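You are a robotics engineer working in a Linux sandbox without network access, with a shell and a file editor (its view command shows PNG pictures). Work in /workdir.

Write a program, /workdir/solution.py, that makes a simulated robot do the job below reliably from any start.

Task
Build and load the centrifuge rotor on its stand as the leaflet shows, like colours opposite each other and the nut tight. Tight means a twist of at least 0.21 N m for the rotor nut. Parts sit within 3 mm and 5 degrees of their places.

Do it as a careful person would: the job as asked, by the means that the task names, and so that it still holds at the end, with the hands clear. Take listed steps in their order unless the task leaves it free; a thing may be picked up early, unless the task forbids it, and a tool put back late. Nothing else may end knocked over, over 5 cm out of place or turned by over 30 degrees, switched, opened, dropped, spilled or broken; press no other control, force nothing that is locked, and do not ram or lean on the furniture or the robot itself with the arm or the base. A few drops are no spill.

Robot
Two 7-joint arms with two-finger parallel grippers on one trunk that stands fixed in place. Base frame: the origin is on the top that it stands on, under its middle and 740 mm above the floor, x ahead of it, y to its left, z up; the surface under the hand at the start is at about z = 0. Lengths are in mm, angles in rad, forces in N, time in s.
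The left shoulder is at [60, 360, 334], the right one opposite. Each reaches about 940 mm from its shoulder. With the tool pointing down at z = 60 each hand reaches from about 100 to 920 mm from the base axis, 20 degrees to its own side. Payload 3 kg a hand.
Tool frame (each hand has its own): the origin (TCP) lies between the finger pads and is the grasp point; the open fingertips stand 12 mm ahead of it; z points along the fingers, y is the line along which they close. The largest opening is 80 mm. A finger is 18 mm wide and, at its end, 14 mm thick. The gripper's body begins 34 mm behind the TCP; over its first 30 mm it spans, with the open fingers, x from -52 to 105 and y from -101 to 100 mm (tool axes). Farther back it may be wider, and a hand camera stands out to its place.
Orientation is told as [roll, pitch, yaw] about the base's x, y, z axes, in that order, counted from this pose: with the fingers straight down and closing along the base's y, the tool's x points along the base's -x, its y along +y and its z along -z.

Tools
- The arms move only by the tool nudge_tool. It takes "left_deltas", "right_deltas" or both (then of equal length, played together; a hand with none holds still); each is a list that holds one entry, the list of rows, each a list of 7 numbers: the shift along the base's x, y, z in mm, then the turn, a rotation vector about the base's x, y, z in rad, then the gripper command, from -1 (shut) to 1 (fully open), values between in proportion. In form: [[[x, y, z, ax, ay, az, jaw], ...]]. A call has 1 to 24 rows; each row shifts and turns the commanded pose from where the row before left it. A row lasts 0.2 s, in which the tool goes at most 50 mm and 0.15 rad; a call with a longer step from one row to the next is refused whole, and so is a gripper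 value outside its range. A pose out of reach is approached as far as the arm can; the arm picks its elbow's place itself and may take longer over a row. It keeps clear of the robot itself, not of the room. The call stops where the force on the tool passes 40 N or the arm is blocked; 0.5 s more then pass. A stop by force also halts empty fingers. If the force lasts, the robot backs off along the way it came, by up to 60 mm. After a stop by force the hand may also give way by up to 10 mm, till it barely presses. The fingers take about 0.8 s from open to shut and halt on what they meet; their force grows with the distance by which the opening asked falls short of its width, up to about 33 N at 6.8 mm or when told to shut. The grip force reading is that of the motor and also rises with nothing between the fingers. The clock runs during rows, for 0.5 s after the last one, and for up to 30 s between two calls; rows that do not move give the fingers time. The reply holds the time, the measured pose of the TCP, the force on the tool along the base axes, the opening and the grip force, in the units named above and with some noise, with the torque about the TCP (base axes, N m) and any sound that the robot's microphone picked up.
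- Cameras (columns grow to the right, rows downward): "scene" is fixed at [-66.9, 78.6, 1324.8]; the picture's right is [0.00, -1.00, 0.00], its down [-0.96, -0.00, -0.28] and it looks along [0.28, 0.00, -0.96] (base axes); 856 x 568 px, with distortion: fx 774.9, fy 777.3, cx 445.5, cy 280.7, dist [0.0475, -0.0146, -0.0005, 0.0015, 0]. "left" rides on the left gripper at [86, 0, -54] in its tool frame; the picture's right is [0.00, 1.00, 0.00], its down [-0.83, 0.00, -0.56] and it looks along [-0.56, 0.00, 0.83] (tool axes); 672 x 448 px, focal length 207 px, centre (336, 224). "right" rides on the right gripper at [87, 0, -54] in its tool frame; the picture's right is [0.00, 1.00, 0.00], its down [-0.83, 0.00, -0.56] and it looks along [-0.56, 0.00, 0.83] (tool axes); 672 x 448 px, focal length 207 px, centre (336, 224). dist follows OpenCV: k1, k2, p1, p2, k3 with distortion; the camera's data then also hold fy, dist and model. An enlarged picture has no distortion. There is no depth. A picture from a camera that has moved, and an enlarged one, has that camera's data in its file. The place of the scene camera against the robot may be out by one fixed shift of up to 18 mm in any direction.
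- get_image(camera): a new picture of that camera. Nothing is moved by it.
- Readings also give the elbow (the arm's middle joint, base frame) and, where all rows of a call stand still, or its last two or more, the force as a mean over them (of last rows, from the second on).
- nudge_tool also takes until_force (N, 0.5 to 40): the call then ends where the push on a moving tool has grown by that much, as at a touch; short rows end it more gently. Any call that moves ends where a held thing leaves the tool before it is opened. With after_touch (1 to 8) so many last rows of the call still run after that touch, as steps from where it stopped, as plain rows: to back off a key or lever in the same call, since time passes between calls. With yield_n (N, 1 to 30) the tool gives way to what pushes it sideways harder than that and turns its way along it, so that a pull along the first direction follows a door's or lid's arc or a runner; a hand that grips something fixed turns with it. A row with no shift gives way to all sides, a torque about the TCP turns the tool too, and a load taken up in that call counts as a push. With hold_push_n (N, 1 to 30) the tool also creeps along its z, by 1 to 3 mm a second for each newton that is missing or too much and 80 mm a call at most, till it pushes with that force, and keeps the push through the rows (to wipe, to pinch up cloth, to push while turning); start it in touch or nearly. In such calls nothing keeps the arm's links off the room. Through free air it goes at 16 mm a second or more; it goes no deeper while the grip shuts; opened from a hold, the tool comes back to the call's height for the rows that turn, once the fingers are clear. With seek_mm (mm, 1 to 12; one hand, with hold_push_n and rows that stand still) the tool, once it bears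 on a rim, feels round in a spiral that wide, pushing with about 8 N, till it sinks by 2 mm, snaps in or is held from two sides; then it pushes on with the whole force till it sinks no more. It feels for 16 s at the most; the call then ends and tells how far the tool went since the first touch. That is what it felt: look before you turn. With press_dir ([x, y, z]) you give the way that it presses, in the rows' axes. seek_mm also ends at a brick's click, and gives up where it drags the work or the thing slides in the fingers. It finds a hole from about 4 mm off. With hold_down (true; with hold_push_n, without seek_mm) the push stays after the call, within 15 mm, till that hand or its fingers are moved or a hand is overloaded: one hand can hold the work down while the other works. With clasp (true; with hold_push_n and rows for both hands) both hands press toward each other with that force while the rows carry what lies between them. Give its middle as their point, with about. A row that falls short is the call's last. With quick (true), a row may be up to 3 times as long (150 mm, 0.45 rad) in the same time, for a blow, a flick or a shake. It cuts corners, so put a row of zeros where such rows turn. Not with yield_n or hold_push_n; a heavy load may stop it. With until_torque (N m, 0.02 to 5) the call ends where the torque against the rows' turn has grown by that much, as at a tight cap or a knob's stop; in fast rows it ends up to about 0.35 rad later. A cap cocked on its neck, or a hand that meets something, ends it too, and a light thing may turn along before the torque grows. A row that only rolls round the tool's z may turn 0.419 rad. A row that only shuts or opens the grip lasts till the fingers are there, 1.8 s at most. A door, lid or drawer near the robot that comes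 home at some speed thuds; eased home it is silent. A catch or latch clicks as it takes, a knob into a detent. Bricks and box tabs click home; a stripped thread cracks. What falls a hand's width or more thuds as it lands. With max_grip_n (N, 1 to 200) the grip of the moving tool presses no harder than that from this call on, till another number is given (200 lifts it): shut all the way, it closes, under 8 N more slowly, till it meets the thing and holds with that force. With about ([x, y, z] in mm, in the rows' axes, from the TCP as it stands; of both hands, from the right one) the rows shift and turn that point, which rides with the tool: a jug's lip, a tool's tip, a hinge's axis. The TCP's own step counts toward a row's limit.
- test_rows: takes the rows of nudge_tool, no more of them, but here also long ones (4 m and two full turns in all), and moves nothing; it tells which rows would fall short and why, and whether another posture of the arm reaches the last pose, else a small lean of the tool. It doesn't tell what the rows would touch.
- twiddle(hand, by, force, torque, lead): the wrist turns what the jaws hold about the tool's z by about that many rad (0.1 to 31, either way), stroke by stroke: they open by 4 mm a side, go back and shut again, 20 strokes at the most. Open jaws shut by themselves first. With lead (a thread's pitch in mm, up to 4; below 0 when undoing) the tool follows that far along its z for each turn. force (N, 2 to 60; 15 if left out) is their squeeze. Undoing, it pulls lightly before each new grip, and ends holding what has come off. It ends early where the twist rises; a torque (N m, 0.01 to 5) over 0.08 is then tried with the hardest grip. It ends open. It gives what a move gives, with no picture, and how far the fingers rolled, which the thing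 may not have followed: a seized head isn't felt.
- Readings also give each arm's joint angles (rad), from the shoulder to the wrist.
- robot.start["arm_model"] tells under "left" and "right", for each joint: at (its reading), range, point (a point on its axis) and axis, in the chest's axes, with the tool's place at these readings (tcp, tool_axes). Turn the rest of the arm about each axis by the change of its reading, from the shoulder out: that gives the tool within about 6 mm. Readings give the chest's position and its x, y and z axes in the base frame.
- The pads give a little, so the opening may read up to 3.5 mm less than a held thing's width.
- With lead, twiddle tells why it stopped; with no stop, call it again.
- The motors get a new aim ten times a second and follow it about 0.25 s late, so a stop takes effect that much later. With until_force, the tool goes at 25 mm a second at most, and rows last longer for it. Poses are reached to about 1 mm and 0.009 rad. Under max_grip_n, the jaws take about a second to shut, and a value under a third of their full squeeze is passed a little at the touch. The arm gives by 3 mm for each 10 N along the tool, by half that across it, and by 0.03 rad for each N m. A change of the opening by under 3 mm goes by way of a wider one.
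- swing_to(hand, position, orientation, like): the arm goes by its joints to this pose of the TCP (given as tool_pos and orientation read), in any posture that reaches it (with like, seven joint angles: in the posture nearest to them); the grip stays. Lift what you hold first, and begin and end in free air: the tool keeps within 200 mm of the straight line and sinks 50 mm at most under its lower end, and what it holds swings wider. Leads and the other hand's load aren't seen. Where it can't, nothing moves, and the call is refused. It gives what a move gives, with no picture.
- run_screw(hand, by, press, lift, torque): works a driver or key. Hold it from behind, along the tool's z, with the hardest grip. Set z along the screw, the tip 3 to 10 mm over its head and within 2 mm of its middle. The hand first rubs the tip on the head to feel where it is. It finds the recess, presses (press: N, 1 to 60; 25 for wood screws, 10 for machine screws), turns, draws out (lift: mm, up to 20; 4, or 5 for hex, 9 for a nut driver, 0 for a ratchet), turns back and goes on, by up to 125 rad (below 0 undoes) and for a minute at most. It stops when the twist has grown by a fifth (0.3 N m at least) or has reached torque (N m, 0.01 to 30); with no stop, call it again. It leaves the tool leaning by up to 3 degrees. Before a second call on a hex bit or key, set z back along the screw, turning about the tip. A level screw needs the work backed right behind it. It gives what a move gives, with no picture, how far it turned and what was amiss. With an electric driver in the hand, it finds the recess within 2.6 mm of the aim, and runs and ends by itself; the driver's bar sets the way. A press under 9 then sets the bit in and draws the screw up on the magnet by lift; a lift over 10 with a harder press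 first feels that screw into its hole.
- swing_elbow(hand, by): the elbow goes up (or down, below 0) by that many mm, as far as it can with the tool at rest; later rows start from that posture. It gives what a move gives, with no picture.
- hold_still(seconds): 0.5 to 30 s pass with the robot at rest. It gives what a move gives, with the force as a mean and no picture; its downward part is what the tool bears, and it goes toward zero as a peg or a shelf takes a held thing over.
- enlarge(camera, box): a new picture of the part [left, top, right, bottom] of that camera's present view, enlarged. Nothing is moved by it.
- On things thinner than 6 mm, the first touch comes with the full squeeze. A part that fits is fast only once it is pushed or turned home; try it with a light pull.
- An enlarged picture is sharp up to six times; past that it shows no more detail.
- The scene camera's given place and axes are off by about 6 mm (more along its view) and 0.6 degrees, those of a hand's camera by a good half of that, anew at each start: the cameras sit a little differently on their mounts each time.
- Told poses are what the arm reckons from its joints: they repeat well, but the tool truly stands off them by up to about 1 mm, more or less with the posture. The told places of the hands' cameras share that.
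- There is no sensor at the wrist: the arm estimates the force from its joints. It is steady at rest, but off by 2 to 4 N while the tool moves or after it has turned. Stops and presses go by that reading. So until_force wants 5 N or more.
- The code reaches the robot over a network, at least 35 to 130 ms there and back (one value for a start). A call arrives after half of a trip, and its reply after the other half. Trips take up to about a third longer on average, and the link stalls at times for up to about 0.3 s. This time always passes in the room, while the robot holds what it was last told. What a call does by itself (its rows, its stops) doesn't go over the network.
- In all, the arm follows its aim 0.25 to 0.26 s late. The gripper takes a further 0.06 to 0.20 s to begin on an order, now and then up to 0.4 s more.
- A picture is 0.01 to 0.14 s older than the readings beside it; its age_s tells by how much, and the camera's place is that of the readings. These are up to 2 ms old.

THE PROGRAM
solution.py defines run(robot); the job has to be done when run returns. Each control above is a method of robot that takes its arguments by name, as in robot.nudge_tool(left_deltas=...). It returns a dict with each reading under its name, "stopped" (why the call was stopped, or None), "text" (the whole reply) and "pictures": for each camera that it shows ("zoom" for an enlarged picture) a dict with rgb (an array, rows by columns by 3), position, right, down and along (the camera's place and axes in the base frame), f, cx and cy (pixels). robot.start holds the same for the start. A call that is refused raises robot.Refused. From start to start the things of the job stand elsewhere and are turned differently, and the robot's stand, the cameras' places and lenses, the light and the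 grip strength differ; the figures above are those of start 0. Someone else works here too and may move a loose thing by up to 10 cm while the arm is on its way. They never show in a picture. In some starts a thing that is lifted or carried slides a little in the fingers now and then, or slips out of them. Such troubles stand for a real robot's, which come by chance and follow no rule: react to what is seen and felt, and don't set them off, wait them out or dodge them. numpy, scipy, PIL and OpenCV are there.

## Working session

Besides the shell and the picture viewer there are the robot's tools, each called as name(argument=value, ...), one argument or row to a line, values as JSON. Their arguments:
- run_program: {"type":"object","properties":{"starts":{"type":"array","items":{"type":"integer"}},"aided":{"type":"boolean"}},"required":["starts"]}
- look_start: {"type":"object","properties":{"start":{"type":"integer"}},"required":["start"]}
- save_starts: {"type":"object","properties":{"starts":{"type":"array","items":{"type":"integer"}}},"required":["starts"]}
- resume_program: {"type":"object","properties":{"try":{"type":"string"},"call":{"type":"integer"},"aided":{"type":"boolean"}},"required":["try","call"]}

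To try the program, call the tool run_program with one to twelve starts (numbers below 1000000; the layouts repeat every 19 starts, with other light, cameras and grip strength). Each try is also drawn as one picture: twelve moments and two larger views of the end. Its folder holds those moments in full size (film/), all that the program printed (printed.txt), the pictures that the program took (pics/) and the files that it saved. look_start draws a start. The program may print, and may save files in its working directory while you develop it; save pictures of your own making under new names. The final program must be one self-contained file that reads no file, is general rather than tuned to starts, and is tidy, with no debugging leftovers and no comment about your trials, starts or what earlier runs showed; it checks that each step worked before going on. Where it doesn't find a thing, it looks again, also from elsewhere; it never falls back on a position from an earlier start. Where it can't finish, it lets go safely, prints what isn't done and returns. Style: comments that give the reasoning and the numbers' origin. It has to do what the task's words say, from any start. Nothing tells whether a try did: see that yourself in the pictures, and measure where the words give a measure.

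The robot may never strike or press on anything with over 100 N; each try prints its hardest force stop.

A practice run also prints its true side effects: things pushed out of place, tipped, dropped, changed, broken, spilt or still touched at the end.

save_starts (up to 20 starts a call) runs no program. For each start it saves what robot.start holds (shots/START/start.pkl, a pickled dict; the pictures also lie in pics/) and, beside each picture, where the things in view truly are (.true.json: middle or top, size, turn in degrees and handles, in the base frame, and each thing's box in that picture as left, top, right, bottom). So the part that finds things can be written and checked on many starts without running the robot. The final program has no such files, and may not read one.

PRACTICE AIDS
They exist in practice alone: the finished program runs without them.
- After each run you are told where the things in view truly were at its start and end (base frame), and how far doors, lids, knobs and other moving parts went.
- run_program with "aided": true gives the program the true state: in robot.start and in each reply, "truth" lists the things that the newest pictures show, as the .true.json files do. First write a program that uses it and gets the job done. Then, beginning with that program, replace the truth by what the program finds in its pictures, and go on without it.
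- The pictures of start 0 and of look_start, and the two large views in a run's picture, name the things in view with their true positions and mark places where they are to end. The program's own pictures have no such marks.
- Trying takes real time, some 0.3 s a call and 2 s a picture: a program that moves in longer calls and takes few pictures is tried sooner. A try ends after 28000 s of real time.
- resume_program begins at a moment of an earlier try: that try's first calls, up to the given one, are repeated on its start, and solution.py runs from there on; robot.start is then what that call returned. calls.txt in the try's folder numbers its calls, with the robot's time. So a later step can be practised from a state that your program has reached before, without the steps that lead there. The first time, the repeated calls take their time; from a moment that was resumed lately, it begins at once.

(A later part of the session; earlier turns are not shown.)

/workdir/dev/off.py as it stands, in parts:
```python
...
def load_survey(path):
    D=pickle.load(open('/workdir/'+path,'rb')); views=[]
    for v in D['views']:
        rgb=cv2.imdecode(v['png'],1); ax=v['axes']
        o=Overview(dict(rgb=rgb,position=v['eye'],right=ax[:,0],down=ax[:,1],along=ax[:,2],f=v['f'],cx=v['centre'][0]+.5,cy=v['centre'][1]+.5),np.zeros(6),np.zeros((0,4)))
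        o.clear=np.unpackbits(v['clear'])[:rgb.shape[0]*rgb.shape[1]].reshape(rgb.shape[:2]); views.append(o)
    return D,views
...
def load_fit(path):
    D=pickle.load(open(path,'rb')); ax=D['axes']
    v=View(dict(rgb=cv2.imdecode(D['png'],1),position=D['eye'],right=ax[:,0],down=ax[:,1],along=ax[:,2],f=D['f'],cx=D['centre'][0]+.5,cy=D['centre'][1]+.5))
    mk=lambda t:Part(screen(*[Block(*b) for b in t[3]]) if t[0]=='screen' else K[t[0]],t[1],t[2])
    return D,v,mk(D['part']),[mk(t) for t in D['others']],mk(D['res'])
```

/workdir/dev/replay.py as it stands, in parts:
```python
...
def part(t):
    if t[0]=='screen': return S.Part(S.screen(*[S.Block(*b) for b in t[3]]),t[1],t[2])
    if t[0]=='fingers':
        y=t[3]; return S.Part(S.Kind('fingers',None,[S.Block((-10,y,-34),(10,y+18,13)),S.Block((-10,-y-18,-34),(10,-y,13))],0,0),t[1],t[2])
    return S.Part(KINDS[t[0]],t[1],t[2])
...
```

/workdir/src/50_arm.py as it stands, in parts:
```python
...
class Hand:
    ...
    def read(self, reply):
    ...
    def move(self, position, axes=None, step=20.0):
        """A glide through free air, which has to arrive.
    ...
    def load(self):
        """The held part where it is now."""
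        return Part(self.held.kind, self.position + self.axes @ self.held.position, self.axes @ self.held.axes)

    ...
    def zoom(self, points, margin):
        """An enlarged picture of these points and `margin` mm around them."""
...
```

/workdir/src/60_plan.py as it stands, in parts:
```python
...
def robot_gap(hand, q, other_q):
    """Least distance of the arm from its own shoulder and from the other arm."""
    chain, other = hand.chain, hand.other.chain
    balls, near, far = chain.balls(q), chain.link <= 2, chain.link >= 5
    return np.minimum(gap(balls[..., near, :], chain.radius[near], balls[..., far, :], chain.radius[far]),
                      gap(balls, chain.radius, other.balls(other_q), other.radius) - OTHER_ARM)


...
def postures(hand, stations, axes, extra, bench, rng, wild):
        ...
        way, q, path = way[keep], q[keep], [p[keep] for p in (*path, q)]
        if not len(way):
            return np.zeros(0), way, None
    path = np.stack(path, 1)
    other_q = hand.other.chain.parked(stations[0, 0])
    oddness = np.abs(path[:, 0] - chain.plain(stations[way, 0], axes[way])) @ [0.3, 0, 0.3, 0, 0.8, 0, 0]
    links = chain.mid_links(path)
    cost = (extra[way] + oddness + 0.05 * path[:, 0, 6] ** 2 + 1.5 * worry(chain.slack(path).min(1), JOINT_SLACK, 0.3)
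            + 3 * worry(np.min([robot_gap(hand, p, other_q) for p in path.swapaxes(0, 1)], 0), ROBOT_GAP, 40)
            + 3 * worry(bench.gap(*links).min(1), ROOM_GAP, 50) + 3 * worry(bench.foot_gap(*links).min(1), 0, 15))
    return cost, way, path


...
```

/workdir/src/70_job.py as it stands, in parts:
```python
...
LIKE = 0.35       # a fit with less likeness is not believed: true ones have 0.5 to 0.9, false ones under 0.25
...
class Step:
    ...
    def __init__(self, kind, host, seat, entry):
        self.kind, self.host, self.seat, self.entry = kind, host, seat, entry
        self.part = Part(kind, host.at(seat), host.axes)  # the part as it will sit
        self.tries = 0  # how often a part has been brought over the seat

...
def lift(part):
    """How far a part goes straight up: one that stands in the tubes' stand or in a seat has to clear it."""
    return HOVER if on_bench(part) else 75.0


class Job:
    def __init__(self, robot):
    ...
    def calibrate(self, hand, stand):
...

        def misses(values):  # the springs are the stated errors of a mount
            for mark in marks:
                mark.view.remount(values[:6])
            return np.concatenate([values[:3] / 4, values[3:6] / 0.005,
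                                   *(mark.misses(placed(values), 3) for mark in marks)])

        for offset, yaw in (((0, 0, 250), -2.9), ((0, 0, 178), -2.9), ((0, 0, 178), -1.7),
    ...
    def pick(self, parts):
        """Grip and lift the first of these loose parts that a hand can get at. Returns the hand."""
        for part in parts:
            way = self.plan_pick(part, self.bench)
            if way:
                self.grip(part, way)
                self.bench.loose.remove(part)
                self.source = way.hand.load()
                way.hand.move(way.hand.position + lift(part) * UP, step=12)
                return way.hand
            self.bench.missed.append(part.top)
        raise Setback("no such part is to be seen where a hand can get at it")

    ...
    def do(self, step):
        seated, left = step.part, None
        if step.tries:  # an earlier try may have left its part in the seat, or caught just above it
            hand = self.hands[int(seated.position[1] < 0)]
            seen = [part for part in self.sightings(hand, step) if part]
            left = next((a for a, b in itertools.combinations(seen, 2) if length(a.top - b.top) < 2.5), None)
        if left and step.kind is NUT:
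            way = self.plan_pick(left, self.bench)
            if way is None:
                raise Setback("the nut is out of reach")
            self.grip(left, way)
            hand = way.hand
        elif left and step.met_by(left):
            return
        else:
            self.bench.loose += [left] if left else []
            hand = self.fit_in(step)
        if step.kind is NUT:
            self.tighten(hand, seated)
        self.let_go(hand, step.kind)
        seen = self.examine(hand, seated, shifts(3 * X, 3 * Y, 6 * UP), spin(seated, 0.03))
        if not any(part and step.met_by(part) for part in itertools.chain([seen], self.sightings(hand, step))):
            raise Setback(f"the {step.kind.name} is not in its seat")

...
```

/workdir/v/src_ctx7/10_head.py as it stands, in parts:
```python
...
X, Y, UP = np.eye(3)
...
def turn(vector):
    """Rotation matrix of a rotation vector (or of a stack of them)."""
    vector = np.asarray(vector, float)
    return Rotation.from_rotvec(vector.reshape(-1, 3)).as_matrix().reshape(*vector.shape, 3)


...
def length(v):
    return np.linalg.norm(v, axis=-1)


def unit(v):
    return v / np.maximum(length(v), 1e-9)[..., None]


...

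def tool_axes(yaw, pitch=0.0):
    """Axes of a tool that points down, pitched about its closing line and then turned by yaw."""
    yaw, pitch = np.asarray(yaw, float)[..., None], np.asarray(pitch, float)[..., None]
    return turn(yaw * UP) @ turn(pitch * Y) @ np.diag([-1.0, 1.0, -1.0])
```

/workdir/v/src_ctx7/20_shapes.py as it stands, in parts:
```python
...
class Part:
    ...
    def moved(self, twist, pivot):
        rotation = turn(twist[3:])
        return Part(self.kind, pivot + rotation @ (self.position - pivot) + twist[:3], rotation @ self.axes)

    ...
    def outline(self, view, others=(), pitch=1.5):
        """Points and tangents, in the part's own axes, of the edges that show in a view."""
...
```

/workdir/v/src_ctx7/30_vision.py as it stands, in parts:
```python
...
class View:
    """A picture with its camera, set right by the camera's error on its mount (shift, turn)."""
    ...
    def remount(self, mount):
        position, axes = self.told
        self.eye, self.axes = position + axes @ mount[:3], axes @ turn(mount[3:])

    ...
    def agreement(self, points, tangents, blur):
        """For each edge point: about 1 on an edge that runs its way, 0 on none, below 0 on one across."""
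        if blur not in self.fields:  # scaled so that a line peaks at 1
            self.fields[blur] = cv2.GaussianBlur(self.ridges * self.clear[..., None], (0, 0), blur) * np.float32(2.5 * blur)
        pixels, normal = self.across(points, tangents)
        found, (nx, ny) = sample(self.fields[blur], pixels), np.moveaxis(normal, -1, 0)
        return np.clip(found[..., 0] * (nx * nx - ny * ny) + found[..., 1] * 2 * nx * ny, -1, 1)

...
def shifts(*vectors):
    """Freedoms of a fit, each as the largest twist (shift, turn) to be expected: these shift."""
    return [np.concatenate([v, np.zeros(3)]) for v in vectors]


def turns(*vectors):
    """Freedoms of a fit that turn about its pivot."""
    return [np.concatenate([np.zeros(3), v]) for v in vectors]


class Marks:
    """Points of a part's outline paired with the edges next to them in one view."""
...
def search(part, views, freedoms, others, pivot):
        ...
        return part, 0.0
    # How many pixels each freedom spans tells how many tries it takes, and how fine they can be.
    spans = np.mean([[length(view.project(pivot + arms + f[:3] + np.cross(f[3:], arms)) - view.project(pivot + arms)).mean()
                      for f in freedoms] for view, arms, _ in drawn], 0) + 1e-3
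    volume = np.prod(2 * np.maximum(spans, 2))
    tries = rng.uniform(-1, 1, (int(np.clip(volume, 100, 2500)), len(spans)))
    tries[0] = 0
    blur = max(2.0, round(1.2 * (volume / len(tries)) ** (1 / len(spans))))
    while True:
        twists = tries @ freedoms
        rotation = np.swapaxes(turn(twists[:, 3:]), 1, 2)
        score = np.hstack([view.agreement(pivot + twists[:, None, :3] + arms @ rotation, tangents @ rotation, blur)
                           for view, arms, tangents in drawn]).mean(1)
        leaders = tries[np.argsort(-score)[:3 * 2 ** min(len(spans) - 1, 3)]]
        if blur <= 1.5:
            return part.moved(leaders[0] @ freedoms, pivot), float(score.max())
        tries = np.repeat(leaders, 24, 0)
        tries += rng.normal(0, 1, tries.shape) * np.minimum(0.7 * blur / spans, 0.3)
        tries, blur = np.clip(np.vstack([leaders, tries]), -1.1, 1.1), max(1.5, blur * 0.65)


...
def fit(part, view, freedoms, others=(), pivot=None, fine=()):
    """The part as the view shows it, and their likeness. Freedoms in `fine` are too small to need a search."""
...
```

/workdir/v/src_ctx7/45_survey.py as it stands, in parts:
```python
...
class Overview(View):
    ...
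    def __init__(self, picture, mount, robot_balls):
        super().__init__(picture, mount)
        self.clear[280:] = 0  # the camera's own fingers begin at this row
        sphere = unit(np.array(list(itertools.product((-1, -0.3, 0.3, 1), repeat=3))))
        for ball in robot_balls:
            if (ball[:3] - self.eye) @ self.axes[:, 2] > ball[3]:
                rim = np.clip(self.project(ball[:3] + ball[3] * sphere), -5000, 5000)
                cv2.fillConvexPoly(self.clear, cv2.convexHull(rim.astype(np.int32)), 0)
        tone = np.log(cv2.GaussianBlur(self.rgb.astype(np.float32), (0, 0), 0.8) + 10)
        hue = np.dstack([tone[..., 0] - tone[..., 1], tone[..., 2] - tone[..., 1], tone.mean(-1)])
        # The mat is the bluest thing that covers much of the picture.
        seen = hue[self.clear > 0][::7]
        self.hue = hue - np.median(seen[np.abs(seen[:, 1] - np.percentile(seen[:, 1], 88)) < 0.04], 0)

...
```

View /tmp/m.png

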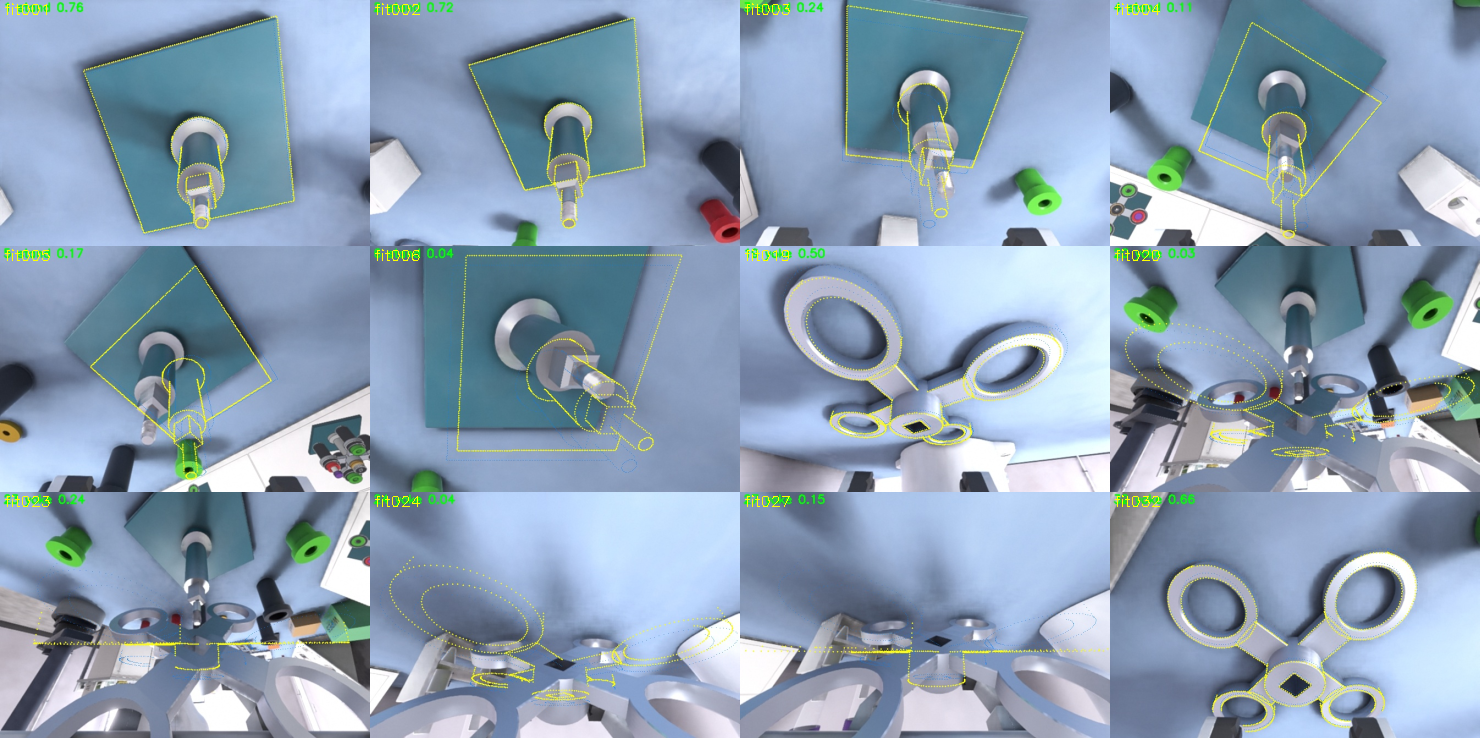

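```bash
cd /workdir; for f in runs/04[24]*/log.txt; do grep -B1 "plan_put" $f | grep "glide" | grep "w 3[678]" | head -2 | sed "s|^|${f:5:11} |" | cut -c1-150; done
cat > /tmp/cal.py <<'E'
exec(open('/workdir/dev/off.py').read())
import json
from PIL import Image
def cal(files,stand,k):
    marks,unknown=[],np.zeros(9); out=[]
    def placed(v): return stand.moved(np.array([*v[6:8],0,0,0,v[8]]),stand.position)
    def misses(v):
        for m in marks: m.view.remount(v[:6])
        return np.concatenate([k*v[:3]/4,k*v[3:6]/0.005,*(m.misses(placed(v),3) for m in marks)])
    for f in files:
        d=json.load(open(f[:-3]+'json')); view=View(dict(d,rgb=np.array(Image.open(f).convert('RGB'))),unknown[:6])
        seen,like=fit(placed(unknown),view,shifts(9*X,9*Y,7*UP),fine=turns(*0.03*np.eye(3)))
        if like>LIKE:
            marks.append(Marks(view,seen,seen.outline(view),2))
            unknown=least_squares(misses,unknown,x_scale=[1,1,1,.005,.005,.005,1,1,.01]).x
        out.append('%.2f %s'%(like,unknown[:3].round(1)))
    return out,(unknown*[1,1,1,1e3,1e3,1e3,1,1,1e3]).round(1)
for r in sys.argv[1:]:
    Z=sorted(glob.glob('/workdir/runs/%s/pics/*zoom.png'%r)); D,v,p,o,res=load_fit('/workdir/runs/%s/fit001.pkl'%r)
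    for k in (1,4,10): print(r,k,*cal(Z[:6],p,k),flush=True)
E
python3 /tmp/cal.py 044_start84 044_start88 044_start92
```

```text
042_start64 [135]   glide right at [344.7, 290.5, 70.4] miss [-0.8, -0.6, -0.8] rot 0 F [0.2, 1.1, -2.2] w 37.7
042_start66 [134]   glide right at [335.6, 290.5, 70.4] miss [0.1, -0.2, 0.0] rot 0 F [0.4, 0.1, -5.3] w 37.2
042_start69 [402]   glide right at [177.2, 262.4, 70.9] miss [0.5, 0.3, -0.5] rot 0 F [0.7, -1.1, -5.8] w 37.6
042_start69 [414]   glide right at [364.6, -59.1, 285.4] miss [-0.7, 0.7, -0.2] rot 0 F [-0.9, -2.0, -4.4] w 37.6
042_start70 [137]   glide right at [341.4, 292.3, 69.4] miss [-0.3, -0.1, -0.5] rot 0 F [0.2, -1.1, -2.2] w 37.4
042_start71 [166]   glide right at [347.1, 210.4, 69.6] miss [-0.3, 0.3, -0.7] rot 0 F [2.3, 0.5, -2.5] w 37.2
042_start73 [138]   glide right at [301.9, 271.0, 70.0] miss [0.1, -0.4, -0.2] rot 0 F [1.1, 1.0, -2.7] w 37.4
042_start74 [136]   glide right at [366.7, 168.6, 69.7] miss [-0.4, -0.2, 0.0] rot 0 F [0.2, -0.2, -3.2] w 37.0
042_start75 [140]   glide right at [335.7, 274.7, 70.5] miss [0.0, -0.4, 0.4] rot 0 F [0.4, 0.9, -3.9] w 37.4
044_start80 [211]   glide right at [308.8, 219.4, 69.8] miss [-0.1, 0.2, 0.1] rot 0 F [0.7, -1.8, -5.5] w 37.5
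044_start81 [221]   glide right at [233.4, 341.3, 70.5] miss [0.4, -0.2, 0.6] rot 0 F [0.4, -0.1, -3.3] w 37.7
044_start82 [203]   glide right at [347.9, 274.8, 69.8] miss [0.2, 1.1, 0.3] rot 0 F [3.3, 0.8, -2.9] w 37.4
044_start83 [196]   glide right at [345.0, 290.4, 71.1] miss [0.7, -0.2, 0.7] rot 0 F [-0.2, 1.5, -1.7] w 37.8
044_start84 [233]   glide right at [211.0, 331.0, 72.2] miss [-0.1, -0.4, -0.7] rot 0 F [-1.0, -0.5, -5.1] w 37.2
044_start84 [248]   glide right at [364.6, -10.2, 286.9] miss [-0.5, 0.6, 0.3] rot 0 F [0.6, 0.9, -2.0] w 37.2
044_start88 [216]   glide right at [237.3, 309.0, 70.5] miss [0.2, -0.1, 1.0] rot 0 F [0.6, -0.1, -2.9] w 37.5
044_start90 [316]   glide right at [346.7, 209.2, 69.7] miss [-0.3, 0.1, -0.5] rot 0 F [1.1, -0.3, -2.7] w 37.5
044_start91 [202]   glide right at [305.6, 163.8, 69.9] miss [-0.2, 0.0, -0.2] rot 0 F [0.7, 0.5, -3.2] w 37.2
044_start92 [195]   glide right at [302.7, 271.8, 69.3] miss [-0.1, -0.3, -0.8] rot 0 F [-0.2, -1.5, -1.9] w 37.6
044_start93 [342]   glide right at [366.5, 167.1, 70.2] miss [-0.1, 0.1, -0.4] rot 0 F [-1.7, 1.7, -3.0] w 37.5
044_start84 1 ['0.76 [ 0.  -1.4  2. ]', '0.72 [-17.3  -8.9  -3.1]', '0.24 [-17.3  -8.9  -3.1]', '0.07 [-17.3  -8.9  -3.1]', '0.04 [-17.3  -8.9  -3.1]', '0.11 [-17.3  -8.9  -3.1]'] [-17.3  -8.9  -3.1  -5.4  -3.3   9.5  13.5  11.9 -20.1]
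044_start84 4 ['0.76 [ 0.  -1.3  2. ]', '0.72 [-1.7 -2.1  1.5]', '0.73 [-3.1 -0.7  2.2]', '0.74 [-3.1 -0.2  2.2]', '0.78 [-3.3  0.1  2.2]', '0.76 [-3.1  0.4  2.1]'] [-3.1  0.4  2.1  0.6  4.1 -1.5  0.5 -0.7 -5.8]
044_start84 10 ['0.76 [ 0.  -1.3  1.9]', '0.72 [-0.4 -1.4  1.9]', '0.73 [-3.  -0.5  2.3]', '0.74 [-3.1 -0.1  2.2]', '0.78 [-2.8  0.1  2.2]', '0.76 [-2.9  0.4  2.1]'] [-2.9  0.4  2.1  0.5  3.  -0.4  0.5 -0.7 -7.1]
044_start88 1 ['0.67 [ 0.  -0.7  1.1]', '0.60 [-0.2 -0.8  0.9]', '0.59 [-1.2 -1.9 -0.3]', '0.53 [-1.9 -1.9 -0.4]', '0.73 [-1.9 -2.  -0.5]', '0.60 [-1.4 -2.1 -0.7]'] [-1.4 -2.1 -0.7 -0.7  0.7  3.7  0.7 -0.3 -3.3]
044_start88 4 ['0.67 [-0.  -0.7  1.1]', '0.60 [-0.  -0.7  1. ]', '0.59 [-1.5 -1.9 -0.3]', '0.53 [-1.7 -1.9 -0.4]', '0.73 [-1.6 -2.  -0.5]', '0.60 [-1.4 -2.1 -0.7]'] [-1.4 -2.1 -0.7 -0.7  0.8  3.5  0.7 -0.3 -3.1]
044_start88 10 ['0.67 [ 0.  -0.7  1.1]', '0.60 [-0.  -0.7  1. ]', '0.59 [-1.5 -1.9 -0.3]', '0.53 [-1.6 -1.9 -0.4]', '0.73 [-1.6 -2.  -0.5]', '0.60 [-1.4 -2.1 -0.7]'] [-1.4 -2.1 -0.7 -0.6  1.1  2.9  0.7 -0.3 -2.4]
044_start92 1 ['0.75 [ 0.  -4.8  7.1]', '0.68 [-0.6 -5.   6.5]', '0.70 [-0.4 -1.   8.9]', '0.72 [ 0.3 -0.9  9. ]', '0.75 [ 1.3 -0.9  9. ]', '0.72 [ 0.4 -0.8  9.2]'] [ 0.4 -0.8  9.2  0.3  4.4  1.4 -2.6 -5.4 14.3]
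044_start92 4 ['0.75 [ 0.  -4.8  7. ]', '0.68 [-0.  -4.6  6.8]', '0.70 [-0.1 -1.   8.9]', '0.72 [ 0.3 -0.9  9. ]', '0.75 [ 0.5 -0.9  9. ]', '0.72 [ 0.4 -0.8  9.2]'] [ 0.4 -0.8  9.2  0.3  4.3  1.5 -2.6 -5.4 14.1]
044_start92 10 ['0.75 [ 0.  -4.6  6.8]', '0.68 [ 0.  -4.6  6.7]', '0.70 [ 0.1 -1.   8.8]', '0.72 [ 0.3 -0.9  8.9]', '0.75 [ 0.5 -0.9  8.9]', '0.72 [ 0.5 -0.8  9.1]'] [ 0.5 -0.8  9.1  0.2  3.7  1.7 -2.6 -5.4 13.7]
```

```bash
cd /workdir && python3 - <<'E'
def sub(f,a,b,n=1):
    s=open(f).read(); assert s.count(a)==n,(f,a,s.count(a)); open(f,'w').write(s.replace(a,b))
J='src/70_job.py'; V='src/30_vision.py'; P='src/60_plan.py'; S='src/45_survey.py'
sub(J,'''        def misses(values):  # the springs are the stated errors of a mount
            for mark in marks:
                mark.view.remount(values[:6])
            return np.concatenate([values[:3] / 4, values[3:6] / 0.005,
''','''        def misses(values):
            """Springs hold the mount, 4 times as stiff as its stated error: the marks of a view don't err each by itself."""
            for mark in marks:
                mark.view.remount(values[:6])
            return np.concatenate([4 * values[:6] / [4, 4, 4, 0.005, 0.005, 0.005],
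''')
sub(J,'''                self.source = way.hand.load()
                way.hand.move(way.hand.position + lift(part) * UP, step=12)
                return way.hand
''','''                hand = way.hand
                self.source = hand.load()
                for away in hand.position[:2] - self.bench.shoulders:
                    if length(away) < part.kind.reach + 85:  # a ring of the yoke could catch on that arm's foot
                        hand.move(hand.position + (*(12 * unit(away)), 2), step=4)
                hand.move(hand.position + lift(part) * UP, step=12)
                return hand
''')
sub(V,'''    while True:
        twists = tries @ freedoms
        rotation = np.swapaxes(turn(twists[:, 3:]), 1, 2)
        score = np.hstack([view.agreement(pivot + twists[:, None, :3] + arms @ rotation, tangents @ rotation, blur)
                           for view, arms, tangents in drawn]).mean(1)
''','''
    def rate(twists):
        rotation = np.swapaxes(turn(twists[:, 3:]), 1, 2)
        return np.hstack([view.agreement(pivot + twists[:, None, :3] + arms @ rotation, tangents @ rotation, blur)
                          for view, arms, tangents in drawn]).mean(1)

    while True:
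        score = batched(rate, tries @ freedoms, 200)
''')
sub('src/10_head.py','''def tool_axes(''','''def batched(function, stack, size):
    """A function's values for a tall stack, taken a few at a time to spare memory."""
    return np.concatenate([function(stack[first:first + size]) for first in range(0, len(stack), size)])


def tool_axes(''')
sub(P,'''np.min([robot_gap(hand, p, other_q) for p in path.swapaxes(0, 1)], 0)''','''batched(lambda q: robot_gap(hand, q, other_q), path, 30).min(1)''')
sub(S,'''        super().__init__(picture, mount)
        self.clear[280:] = 0  # the camera's own fingers begin at this row
''','''        super().__init__(dict(picture, rgb=picture["rgb"][:283]), mount)  # the camera's own fingers begin at this row
''')
s=open('dev/off.py').read()
s=s.replace("[:rgb.shape[0]*rgb.shape[1]].reshape(rgb.shape[:2])","[:rgb.shape[0]*rgb.shape[1]].reshape(rgb.shape[:2])[:283].copy()")
open('dev/off.py','w').write(s)
E
python3 /tmp/mem.py
```

```text
base rss 97
83
plan_pick kept 0 peak 23 MB, 2.2s rss 118
right yaw -210 lean 26 camz -0.44 cost 4.1 q [ 0.78  0.91  0.59  1.63 -0.01  0.64 -1.45]
plan_pick nut kept 0 peak 15 MB, 1.0s rss 118
left yaw -15 lean 0 camz 0.00 cost 0.0 q [ 0.21  0.38  0.    2.4   0.    0.37 -0.06]
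load kept 35 peak 42 MB, 0.2s rss 146
spot stand kept 68 peak 93 MB, 5.7s rss 224
survey kept 17 peak 108 MB, 14.8s rss 257
[('yok', 214.3, 328.9), ('buc', 446.4, -160.0), ('buc', 425.3, -312.7), ('buc', 283.9, -162.1), ('buc', 228.2, -311.6), ('tub', 367.0, 243.0), ('tub', 365.4, 195.6), ('red', 202.0, -163.3), ('red', 88.4, -140.8), ('gre', 494.8, -79.1), ('gre', 221.0, 84.7), ('was', 316.9, -247.3), ('nut', 545.6, 259.0)]
[1.5, 2.0]
fit7 kept 13 peak 41 MB, 0.5s rss 273
[373.96007556  -1.08226338 145.12205333] 0.31930373903801035
fit20 kept 10 peak 39 MB, 0.4s rss 273
[365.17346211 -10.03680674 192.12695431] 0.028843048335472646
fit23 kept 18 peak 41 MB, 0.7s rss 273
[359.64291834 -18.24609974 181.32181045] 0.22580657420528305
maxrss 344
```

```bash
cd /workdir && cat build.sh && wc -l src/*.py dev/90_debug.py && ls runs | tail -20 && free -m
```

```text
#!/bin/sh
cd /workdir; if [ "$1" = final ]; then cat src/*.py > solution.py; else cat src/*.py dev/90_debug.py $2 > solution.py; fi; python3 -m py_compile solution.py
   78 src/10_head.py
  194 src/20_shapes.py
  181 src/30_vision.py
   86 src/40_bench.py
  184 src/45_survey.py
  271 src/50_arm.py
  160 src/60_plan.py
  543 src/70_job.py
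  132 dev/90_debug.py
 1829 total
042_start66
042_start69
042_start70
042_start71
042_start73
042_start74
042_start75
043_start65
044_start77
044_start80
044_start81
044_start82
044_start83
044_start84
044_start86
044_start88
044_start90
044_start91
044_start92
044_start93
               total        used        free      shared  buff/cache   available
Mem:            3984         325        3268          13         625        3659
Swap:              0           0           0
```

```bash
cd /workdir && cat src/10_head.py src/20_shapes.py
```

```text
"""Build and load the centrifuge rotor in the leaflet's order.

The leaflet: yoke on the spindle's square, washer, nut, four buckets, two red adapters opposite
each other, two green adapters, and the two capped tubes in the red adapters.

The hand cameras survey the bench and are calibrated on the rotor stand. Every part is then found
by fitting its drawn outline to enlarged pictures: before it is gripped, in the fingers above its
seat, and again once it is let go. Lengths are in mm, angles in rad, forces in N, all in the base
frame unless a comment says otherwise.
"""
import collections
import contextlib
import copy
import functools
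import itertools

import cv2
import numpy as np
from scipy import ndimage
from scipy.optimize import least_squares
from scipy.spatial.transform import Rotation

X, Y, UP = np.eye(3)
YAWS = np.radians(np.arange(0, 360, 15))


class Setback(Exception):
    """A step went wrong in a way that a new look and another try may mend."""


def turn(vector):
    """Rotation matrix of a rotation vector (or of a stack of them)."""
    vector = np.asarray(vector, float)
    return Rotation.from_rotvec(vector.reshape(-1, 3)).as_matrix().reshape(*vector.shape, 3)


def turn_between(old, new):
    """Rotation vector that takes the axes `old` to the axes `new`."""
    change = new @ np.swapaxes(old, -1, -2)
    return Rotation.from_matrix(change.reshape(-1, 3, 3)).as_rotvec().reshape(change.shape[:-1])


def apply(matrix, vector):
    return (matrix @ vector[..., None])[..., 0]


def length(v):
    return np.linalg.norm(v, axis=-1)


def unit(v):
    return v / np.maximum(length(v), 1e-9)[..., None]


def bearing(v):
    return np.arctan2(v[..., 1], v[..., 0])


def wrap(angle, period=2 * np.pi):
    return (angle + period / 2) % period - period / 2


def lean(axis):
    """Angle between a direction and straight up."""
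    return np.arccos(np.clip(axis[..., 2], -1, 1))


def batched(function, stack, size):
    """A function's values for a tall stack, taken a few at a time to spare memory."""
    return np.concatenate([function(stack[first:first + size]) for first in range(0, len(stack), size)])


def tool_axes(yaw, pitch=0.0):
    """Axes of a tool that points down, pitched about its closing line and then turned by yaw."""
    yaw, pitch = np.asarray(yaw, float)[..., None], np.asarray(pitch, float)[..., None]
    return turn(yaw * UP) @ turn(pitch * Y) @ np.diag([-1.0, 1.0, -1.0])


# ------------------------------------------------------------------------------------------------
# Shapes: what the parts look like from a given eye, and how much room they take
# ------------------------------------------------------------------------------------------------

def segment(a, b, pitch):
    """Points and tangents along a straight edge."""
    a, b = np.array(a, float), np.array(b, float)
    count = max(2, int(length(b - a) / pitch))
    return a + np.outer((np.arange(count) + 0.5) / count, b - a), np.tile(unit(b - a), (count, 1))


def rod(a, b, radius, spacing):
    """Balls (x, y, z, radius) strung from a to b."""
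    a, b = np.array(a, float), np.array(b, float)
    centres = np.linspace(a, b, int(np.ceil(length(b - a) / spacing)) + 1)
    return np.column_stack([centres, np.full(len(centres), radius)])


class Lathe:
    """A turned solid. profile runs (radius, z) up the outside; `drawn` numbers the corners that show as circles."""
    hollow = False

    def __init__(self, profile, drawn, at=(0, 0)):
        self.profile, self.drawn, self.at = np.array(profile, float), drawn, np.array([*at, 0.0])
        # The section as a bitmap of 1/8 mm cells, shaved by 1/4 mm so that no face hides its own edge.
        self.low = self.profile[:, 1].min() - 1
        cells = np.round((self.profile - [0, self.low]) * 8).astype(np.int32)
        section = cv2.fillPoly(np.zeros(cells.max(0)[::-1] + 8, np.uint8), [cells], 1)
        self.section = cv2.erode(section, np.ones((5, 5), np.uint8)) > 0

    def holds(self, points):
        p = points - self.at
        column = np.minimum((np.hypot(p[..., 0], p[..., 1]) * 8).astype(int), self.section.shape[1] - 1)
        row = np.clip(((p[..., 2] - self.low) * 8).astype(int), 0, self.section.shape[0] - 1)
        return self.section[row, column]

    def edges(self, eye, pitch):
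        for radius, z in self.profile[list(self.drawn)]:
            angle = np.linspace(0, 2 * np.pi, max(32, int(2 * np.pi * radius / pitch)), endpoint=False)
            out = np.column_stack([np.cos(angle), np.sin(angle), 0 * angle])
            yield self.at + radius * out + z * UP, np.cross(UP, out)
        # A rising stretch of the profile shows the two lines where the sight grazes it.
        eye = eye - self.at
        for (r0, z0), (r1, z1) in zip(self.profile, self.profile[1:]):
            if z1 - z0 > 4:
                cosine = (r0 + (r1 - r0) * (eye[2] - z0) / (z1 - z0)) / length(eye[:2])
                for angle in bearing(eye) + np.arccos(cosine) * np.array([1, -1]) if abs(cosine) < 1 else ():
                    out = np.array([np.cos(angle), np.sin(angle), 0])
                    yield segment(self.at + r0 * out + z0 * UP, self.at + r1 * out + z1 * UP, pitch)


class Block:
    """A box, or with `hollow` a square hole. Its top edges are drawn, with `sides` the upright ones too."""

    def __init__(self, low, high, hollow=False, sides=False):
        self.low, self.high, self.hollow, self.sides = np.array(low, float), np.array(high, float), hollow, sides

    def holds(self, points):
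        shave = -0.25 if self.hollow else 0.25
        return np.all((points > self.low + shave) & (points < self.high - shave), -1)

    def edges(self, eye, pitch):
        (x0, y0, z0), (x1, y1, z1) = self.low, self.high
        corners = [(x0, y0), (x1, y0), (x1, y1), (x0, y1)]
        for a, b in zip(corners, corners[1:] + corners[:1]):
            yield segment((*a, z1), (*b, z1), pitch)
            if self.sides:
                yield segment((*a, z0), (*b, z0), pitch)
                yield segment((*a, z0), (*a, z1), pitch)


class Kind:
    """A kind of part, drawn upright with its foot at the origin.

    radius is that of the round at its top, where it is gripped, and hold the TCP's height in that
    grip. hull lists cylinders (x, y, radius, z0, z1) that cover it. levels are the heights at which
    the survey looks for its colour, and rest is how far over the bench its foot is while loose.
    A square one fits in four turns only. crisp is the share of its outline that is as drawn.
    One that can topple has a slope: that of its axis when it lies on its shank and its top round.
    """

    def __init__(self, name, colour, solids, height, radius, hold=None, hull=None, levels=None,
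                 rest=0, square=False, reach=None, crisp=1.0, slope=None):
        self.name, self.colour, self.solids = name, colour, solids
        self.height, self.radius, self.hold = height, radius, hold
        self.hull, self.levels = hull or [(0, 0, radius, 0, height)], levels or [height]
        self.rest, self.square, self.reach = rest, square, reach or radius
        self.crisp, self.slope = crisp, slope


def cup(name, colour, height, radius, shank, foot, bore):
    """Buckets and adapters: a shank with a chamfered foot under a flange 12 mm high."""
    profile = [(0, 0), (shank - foot, 0), (shank, foot), (shank, height - 11.7), (radius, height - 11.7),
               (radius, height), (bore + 1.5, height), (bore, height - 1.5), (bore, 2), (0, 2)]
    return Kind(name, colour, [Lathe(profile, (2, 4, 5, 7))], height, radius, height + 2,
                [(0, 0, shank, 0, height), (0, 0, radius, height - 12, height)], [6, height / 2, height],
                slope=(radius - shank) / (height - 11.7 - foot))


# All sizes are measured in enlarged pictures of the kit from several sides. Each hold leaves the
# fingertips just above the face that the part comes to rest on.
RINGS = 63 * np.array([X, Y, -X, -Y])
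STAND = Kind("stand", "teal",
             [Block((-70, -70, 0), (70, 70, 12)), Block((-7, -7, 100), (7, 7, 119), sides=True),
              Lathe([(0, 11), (22, 11), (22, 23), (14, 30), (14, 100), (0, 100)], (2, 4)),
              Lathe([(0, 119), (4, 119), (4, 144.5), (3, 146), (0, 146)], (3,))], 146, 4, None,
             [(0, 0, 22, 0, 30), (0, 0, 14, 0, 100), (0, 0, 10, 0, 122), (0, 0, 4, 0, 146)], [11],
             square=True, reach=100)
YOKE = Kind("yoke", "grey",
            [Block((-41, -11, 0), (41, 11, 10)), Block((-11, -41, 0), (11, 41, 10)),
             Lathe([(0, 0), (18.8, 0), (18.8, 28), (0, 28)], (2,))]
            + [Lathe([(18.5, 0), (25, 0), (25, 10), (20, 10), (18.5, 8.5)], (2, 4), ring[:2]) for ring in RINGS]
            + [Block((-7.15, -7.15, 0), (7.15, 7.15, 28), hollow=True)], 28, 19, 25,
            [(0, 0, 19, 0, 28)] + [(*(share * ring[:2]), r, 0, 10) for ring in RINGS for share, r in ((0.5, 14), (1, 25))],
            [10], square=True, reach=88)
WASHER = Kind("washer", "gold", [Lathe([(4.5, 0), (16.83, 0), (16.83, 8), (4.5, 8)], (1, 2, 3))], 8, 17, 13.5)
NUT = Kind("nut", "black", [Lathe([(4.3, 0), (11, 0), (11, 4.7), (14.8, 4.7), (14.8, 16), (4.3, 16)], (3, 4, 5))],
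           16, 15, 16, crisp=0.65)  # the knurl's flutes aren't drawn
BUCKET = cup("bucket", "black", 85, 22.35, 17.4, 4.2, 14.45)
RED = cup("red adapter", "red", 46, 17.4, 14, 1.8, 9.1)
GREEN = cup("green adapter", "green", 46, 17.4, 14, 1.8, 6.1)
TUBE = Kind("tube", "purple",
            [Lathe([(0, 0), (2.7, 0), (8, 22), (8.2, 108.5), (10.85, 108.5), (10.85, 119.5), (0, 119.5)], (1, 4, 5))],
            120, 11, 116, [(0, 0, 8.5, 0, 120), (0, 0, 11, 108, 120)], [115],
            rest=4, slope=0.03, crisp=0.8)  # the clear body hardly shows


def screen(*blocks):
    """A kind of thing that matters only in what it hides."""
    return Kind("screen", None, blocks, 0, 0)


class Part:
    """A thing of some kind at a pose; position is the middle of its foot."""

    def __init__(self, kind, position, axes=np.eye(3)):
        self.kind, self.position, self.axes = kind, np.array(position, float), np.array(axes, float)

    def at(self, points):
        return self.position + np.asarray(points, float) @ self.axes.T

    @property
    def top(self):
        return self.at(self.kind.height * UP)

    @property
    def yaw(self):
        return bearing(self.axes[:, 0])

    @property
    def lying(self):
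        return lean(self.axes[:, 2]) > 1

    def moved(self, twist, pivot):
        rotation = turn(twist[3:])
        return Part(self.kind, pivot + rotation @ (self.position - pivot) + twist[:3], rotation @ self.axes)

    def holds(self, points):
        p = (points - self.position) @ self.axes
        inside = np.zeros(p.shape[:-1], bool)
        for solid in self.kind.solids:
            inside = inside & ~solid.holds(p) if solid.hollow else inside | solid.holds(p)
        return inside

    def corners(self):
        """Points round the part, to frame a picture of it."""
        reach = self.kind.reach
        return self.at([(reach * np.cos(a), reach * np.sin(a), 0) for a in np.arange(8) * np.pi / 4]
                       + [(self.kind.radius * np.cos(a), self.kind.radius * np.sin(a), self.kind.height)
                          for a in np.arange(8) * np.pi / 4])

    def balls(self):
        """Balls that cover the part, near enough for a check of the way."""
        strings = [rod(self.at((x, y, min(z0 + r / 2, z1))), self.at((x, y, max(z1 - r / 2, z0))), r, r)
                   if z1 - z0 > r else
                   np.vstack([rod(self.at((x + dx, y + dy, (z0 + z1) / 2)), self.at((x - dx, y - dy, (z0 + z1) / 2)),
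                                  (z1 - z0) / 2 + 1, r) for dx, dy in (r - 4) * np.array([(1, 0), (0, 1), (.7, .7), (.7, -.7)])])
                   for x, y, r, z0, z1 in self.kind.hull]
        return np.vstack(strings)

    def outline(self, view, others=(), pitch=1.5):
        """Points and tangents, in the part's own axes, of the edges that show in a view."""
        eye = (view.eye - self.position) @ self.axes
        edges = [edge for solid in self.kind.solids for edge in solid.edges(eye, pitch)]
        points, tangents = (np.vstack(column) for column in zip(*edges))
        world = self.at(points)
        steps = np.concatenate([np.arange(0.4, 6, 0.8), np.arange(6, 180, 2.5)])
        sight = world[:, None] + unit(view.eye - world)[:, None] * steps[:, None]
        shown = view.shows(view.project(world))
        for part in (self, *others):
            shown[shown] = ~part.holds(sight[shown]).any(1)
        return points[shown], tangents[shown]
```

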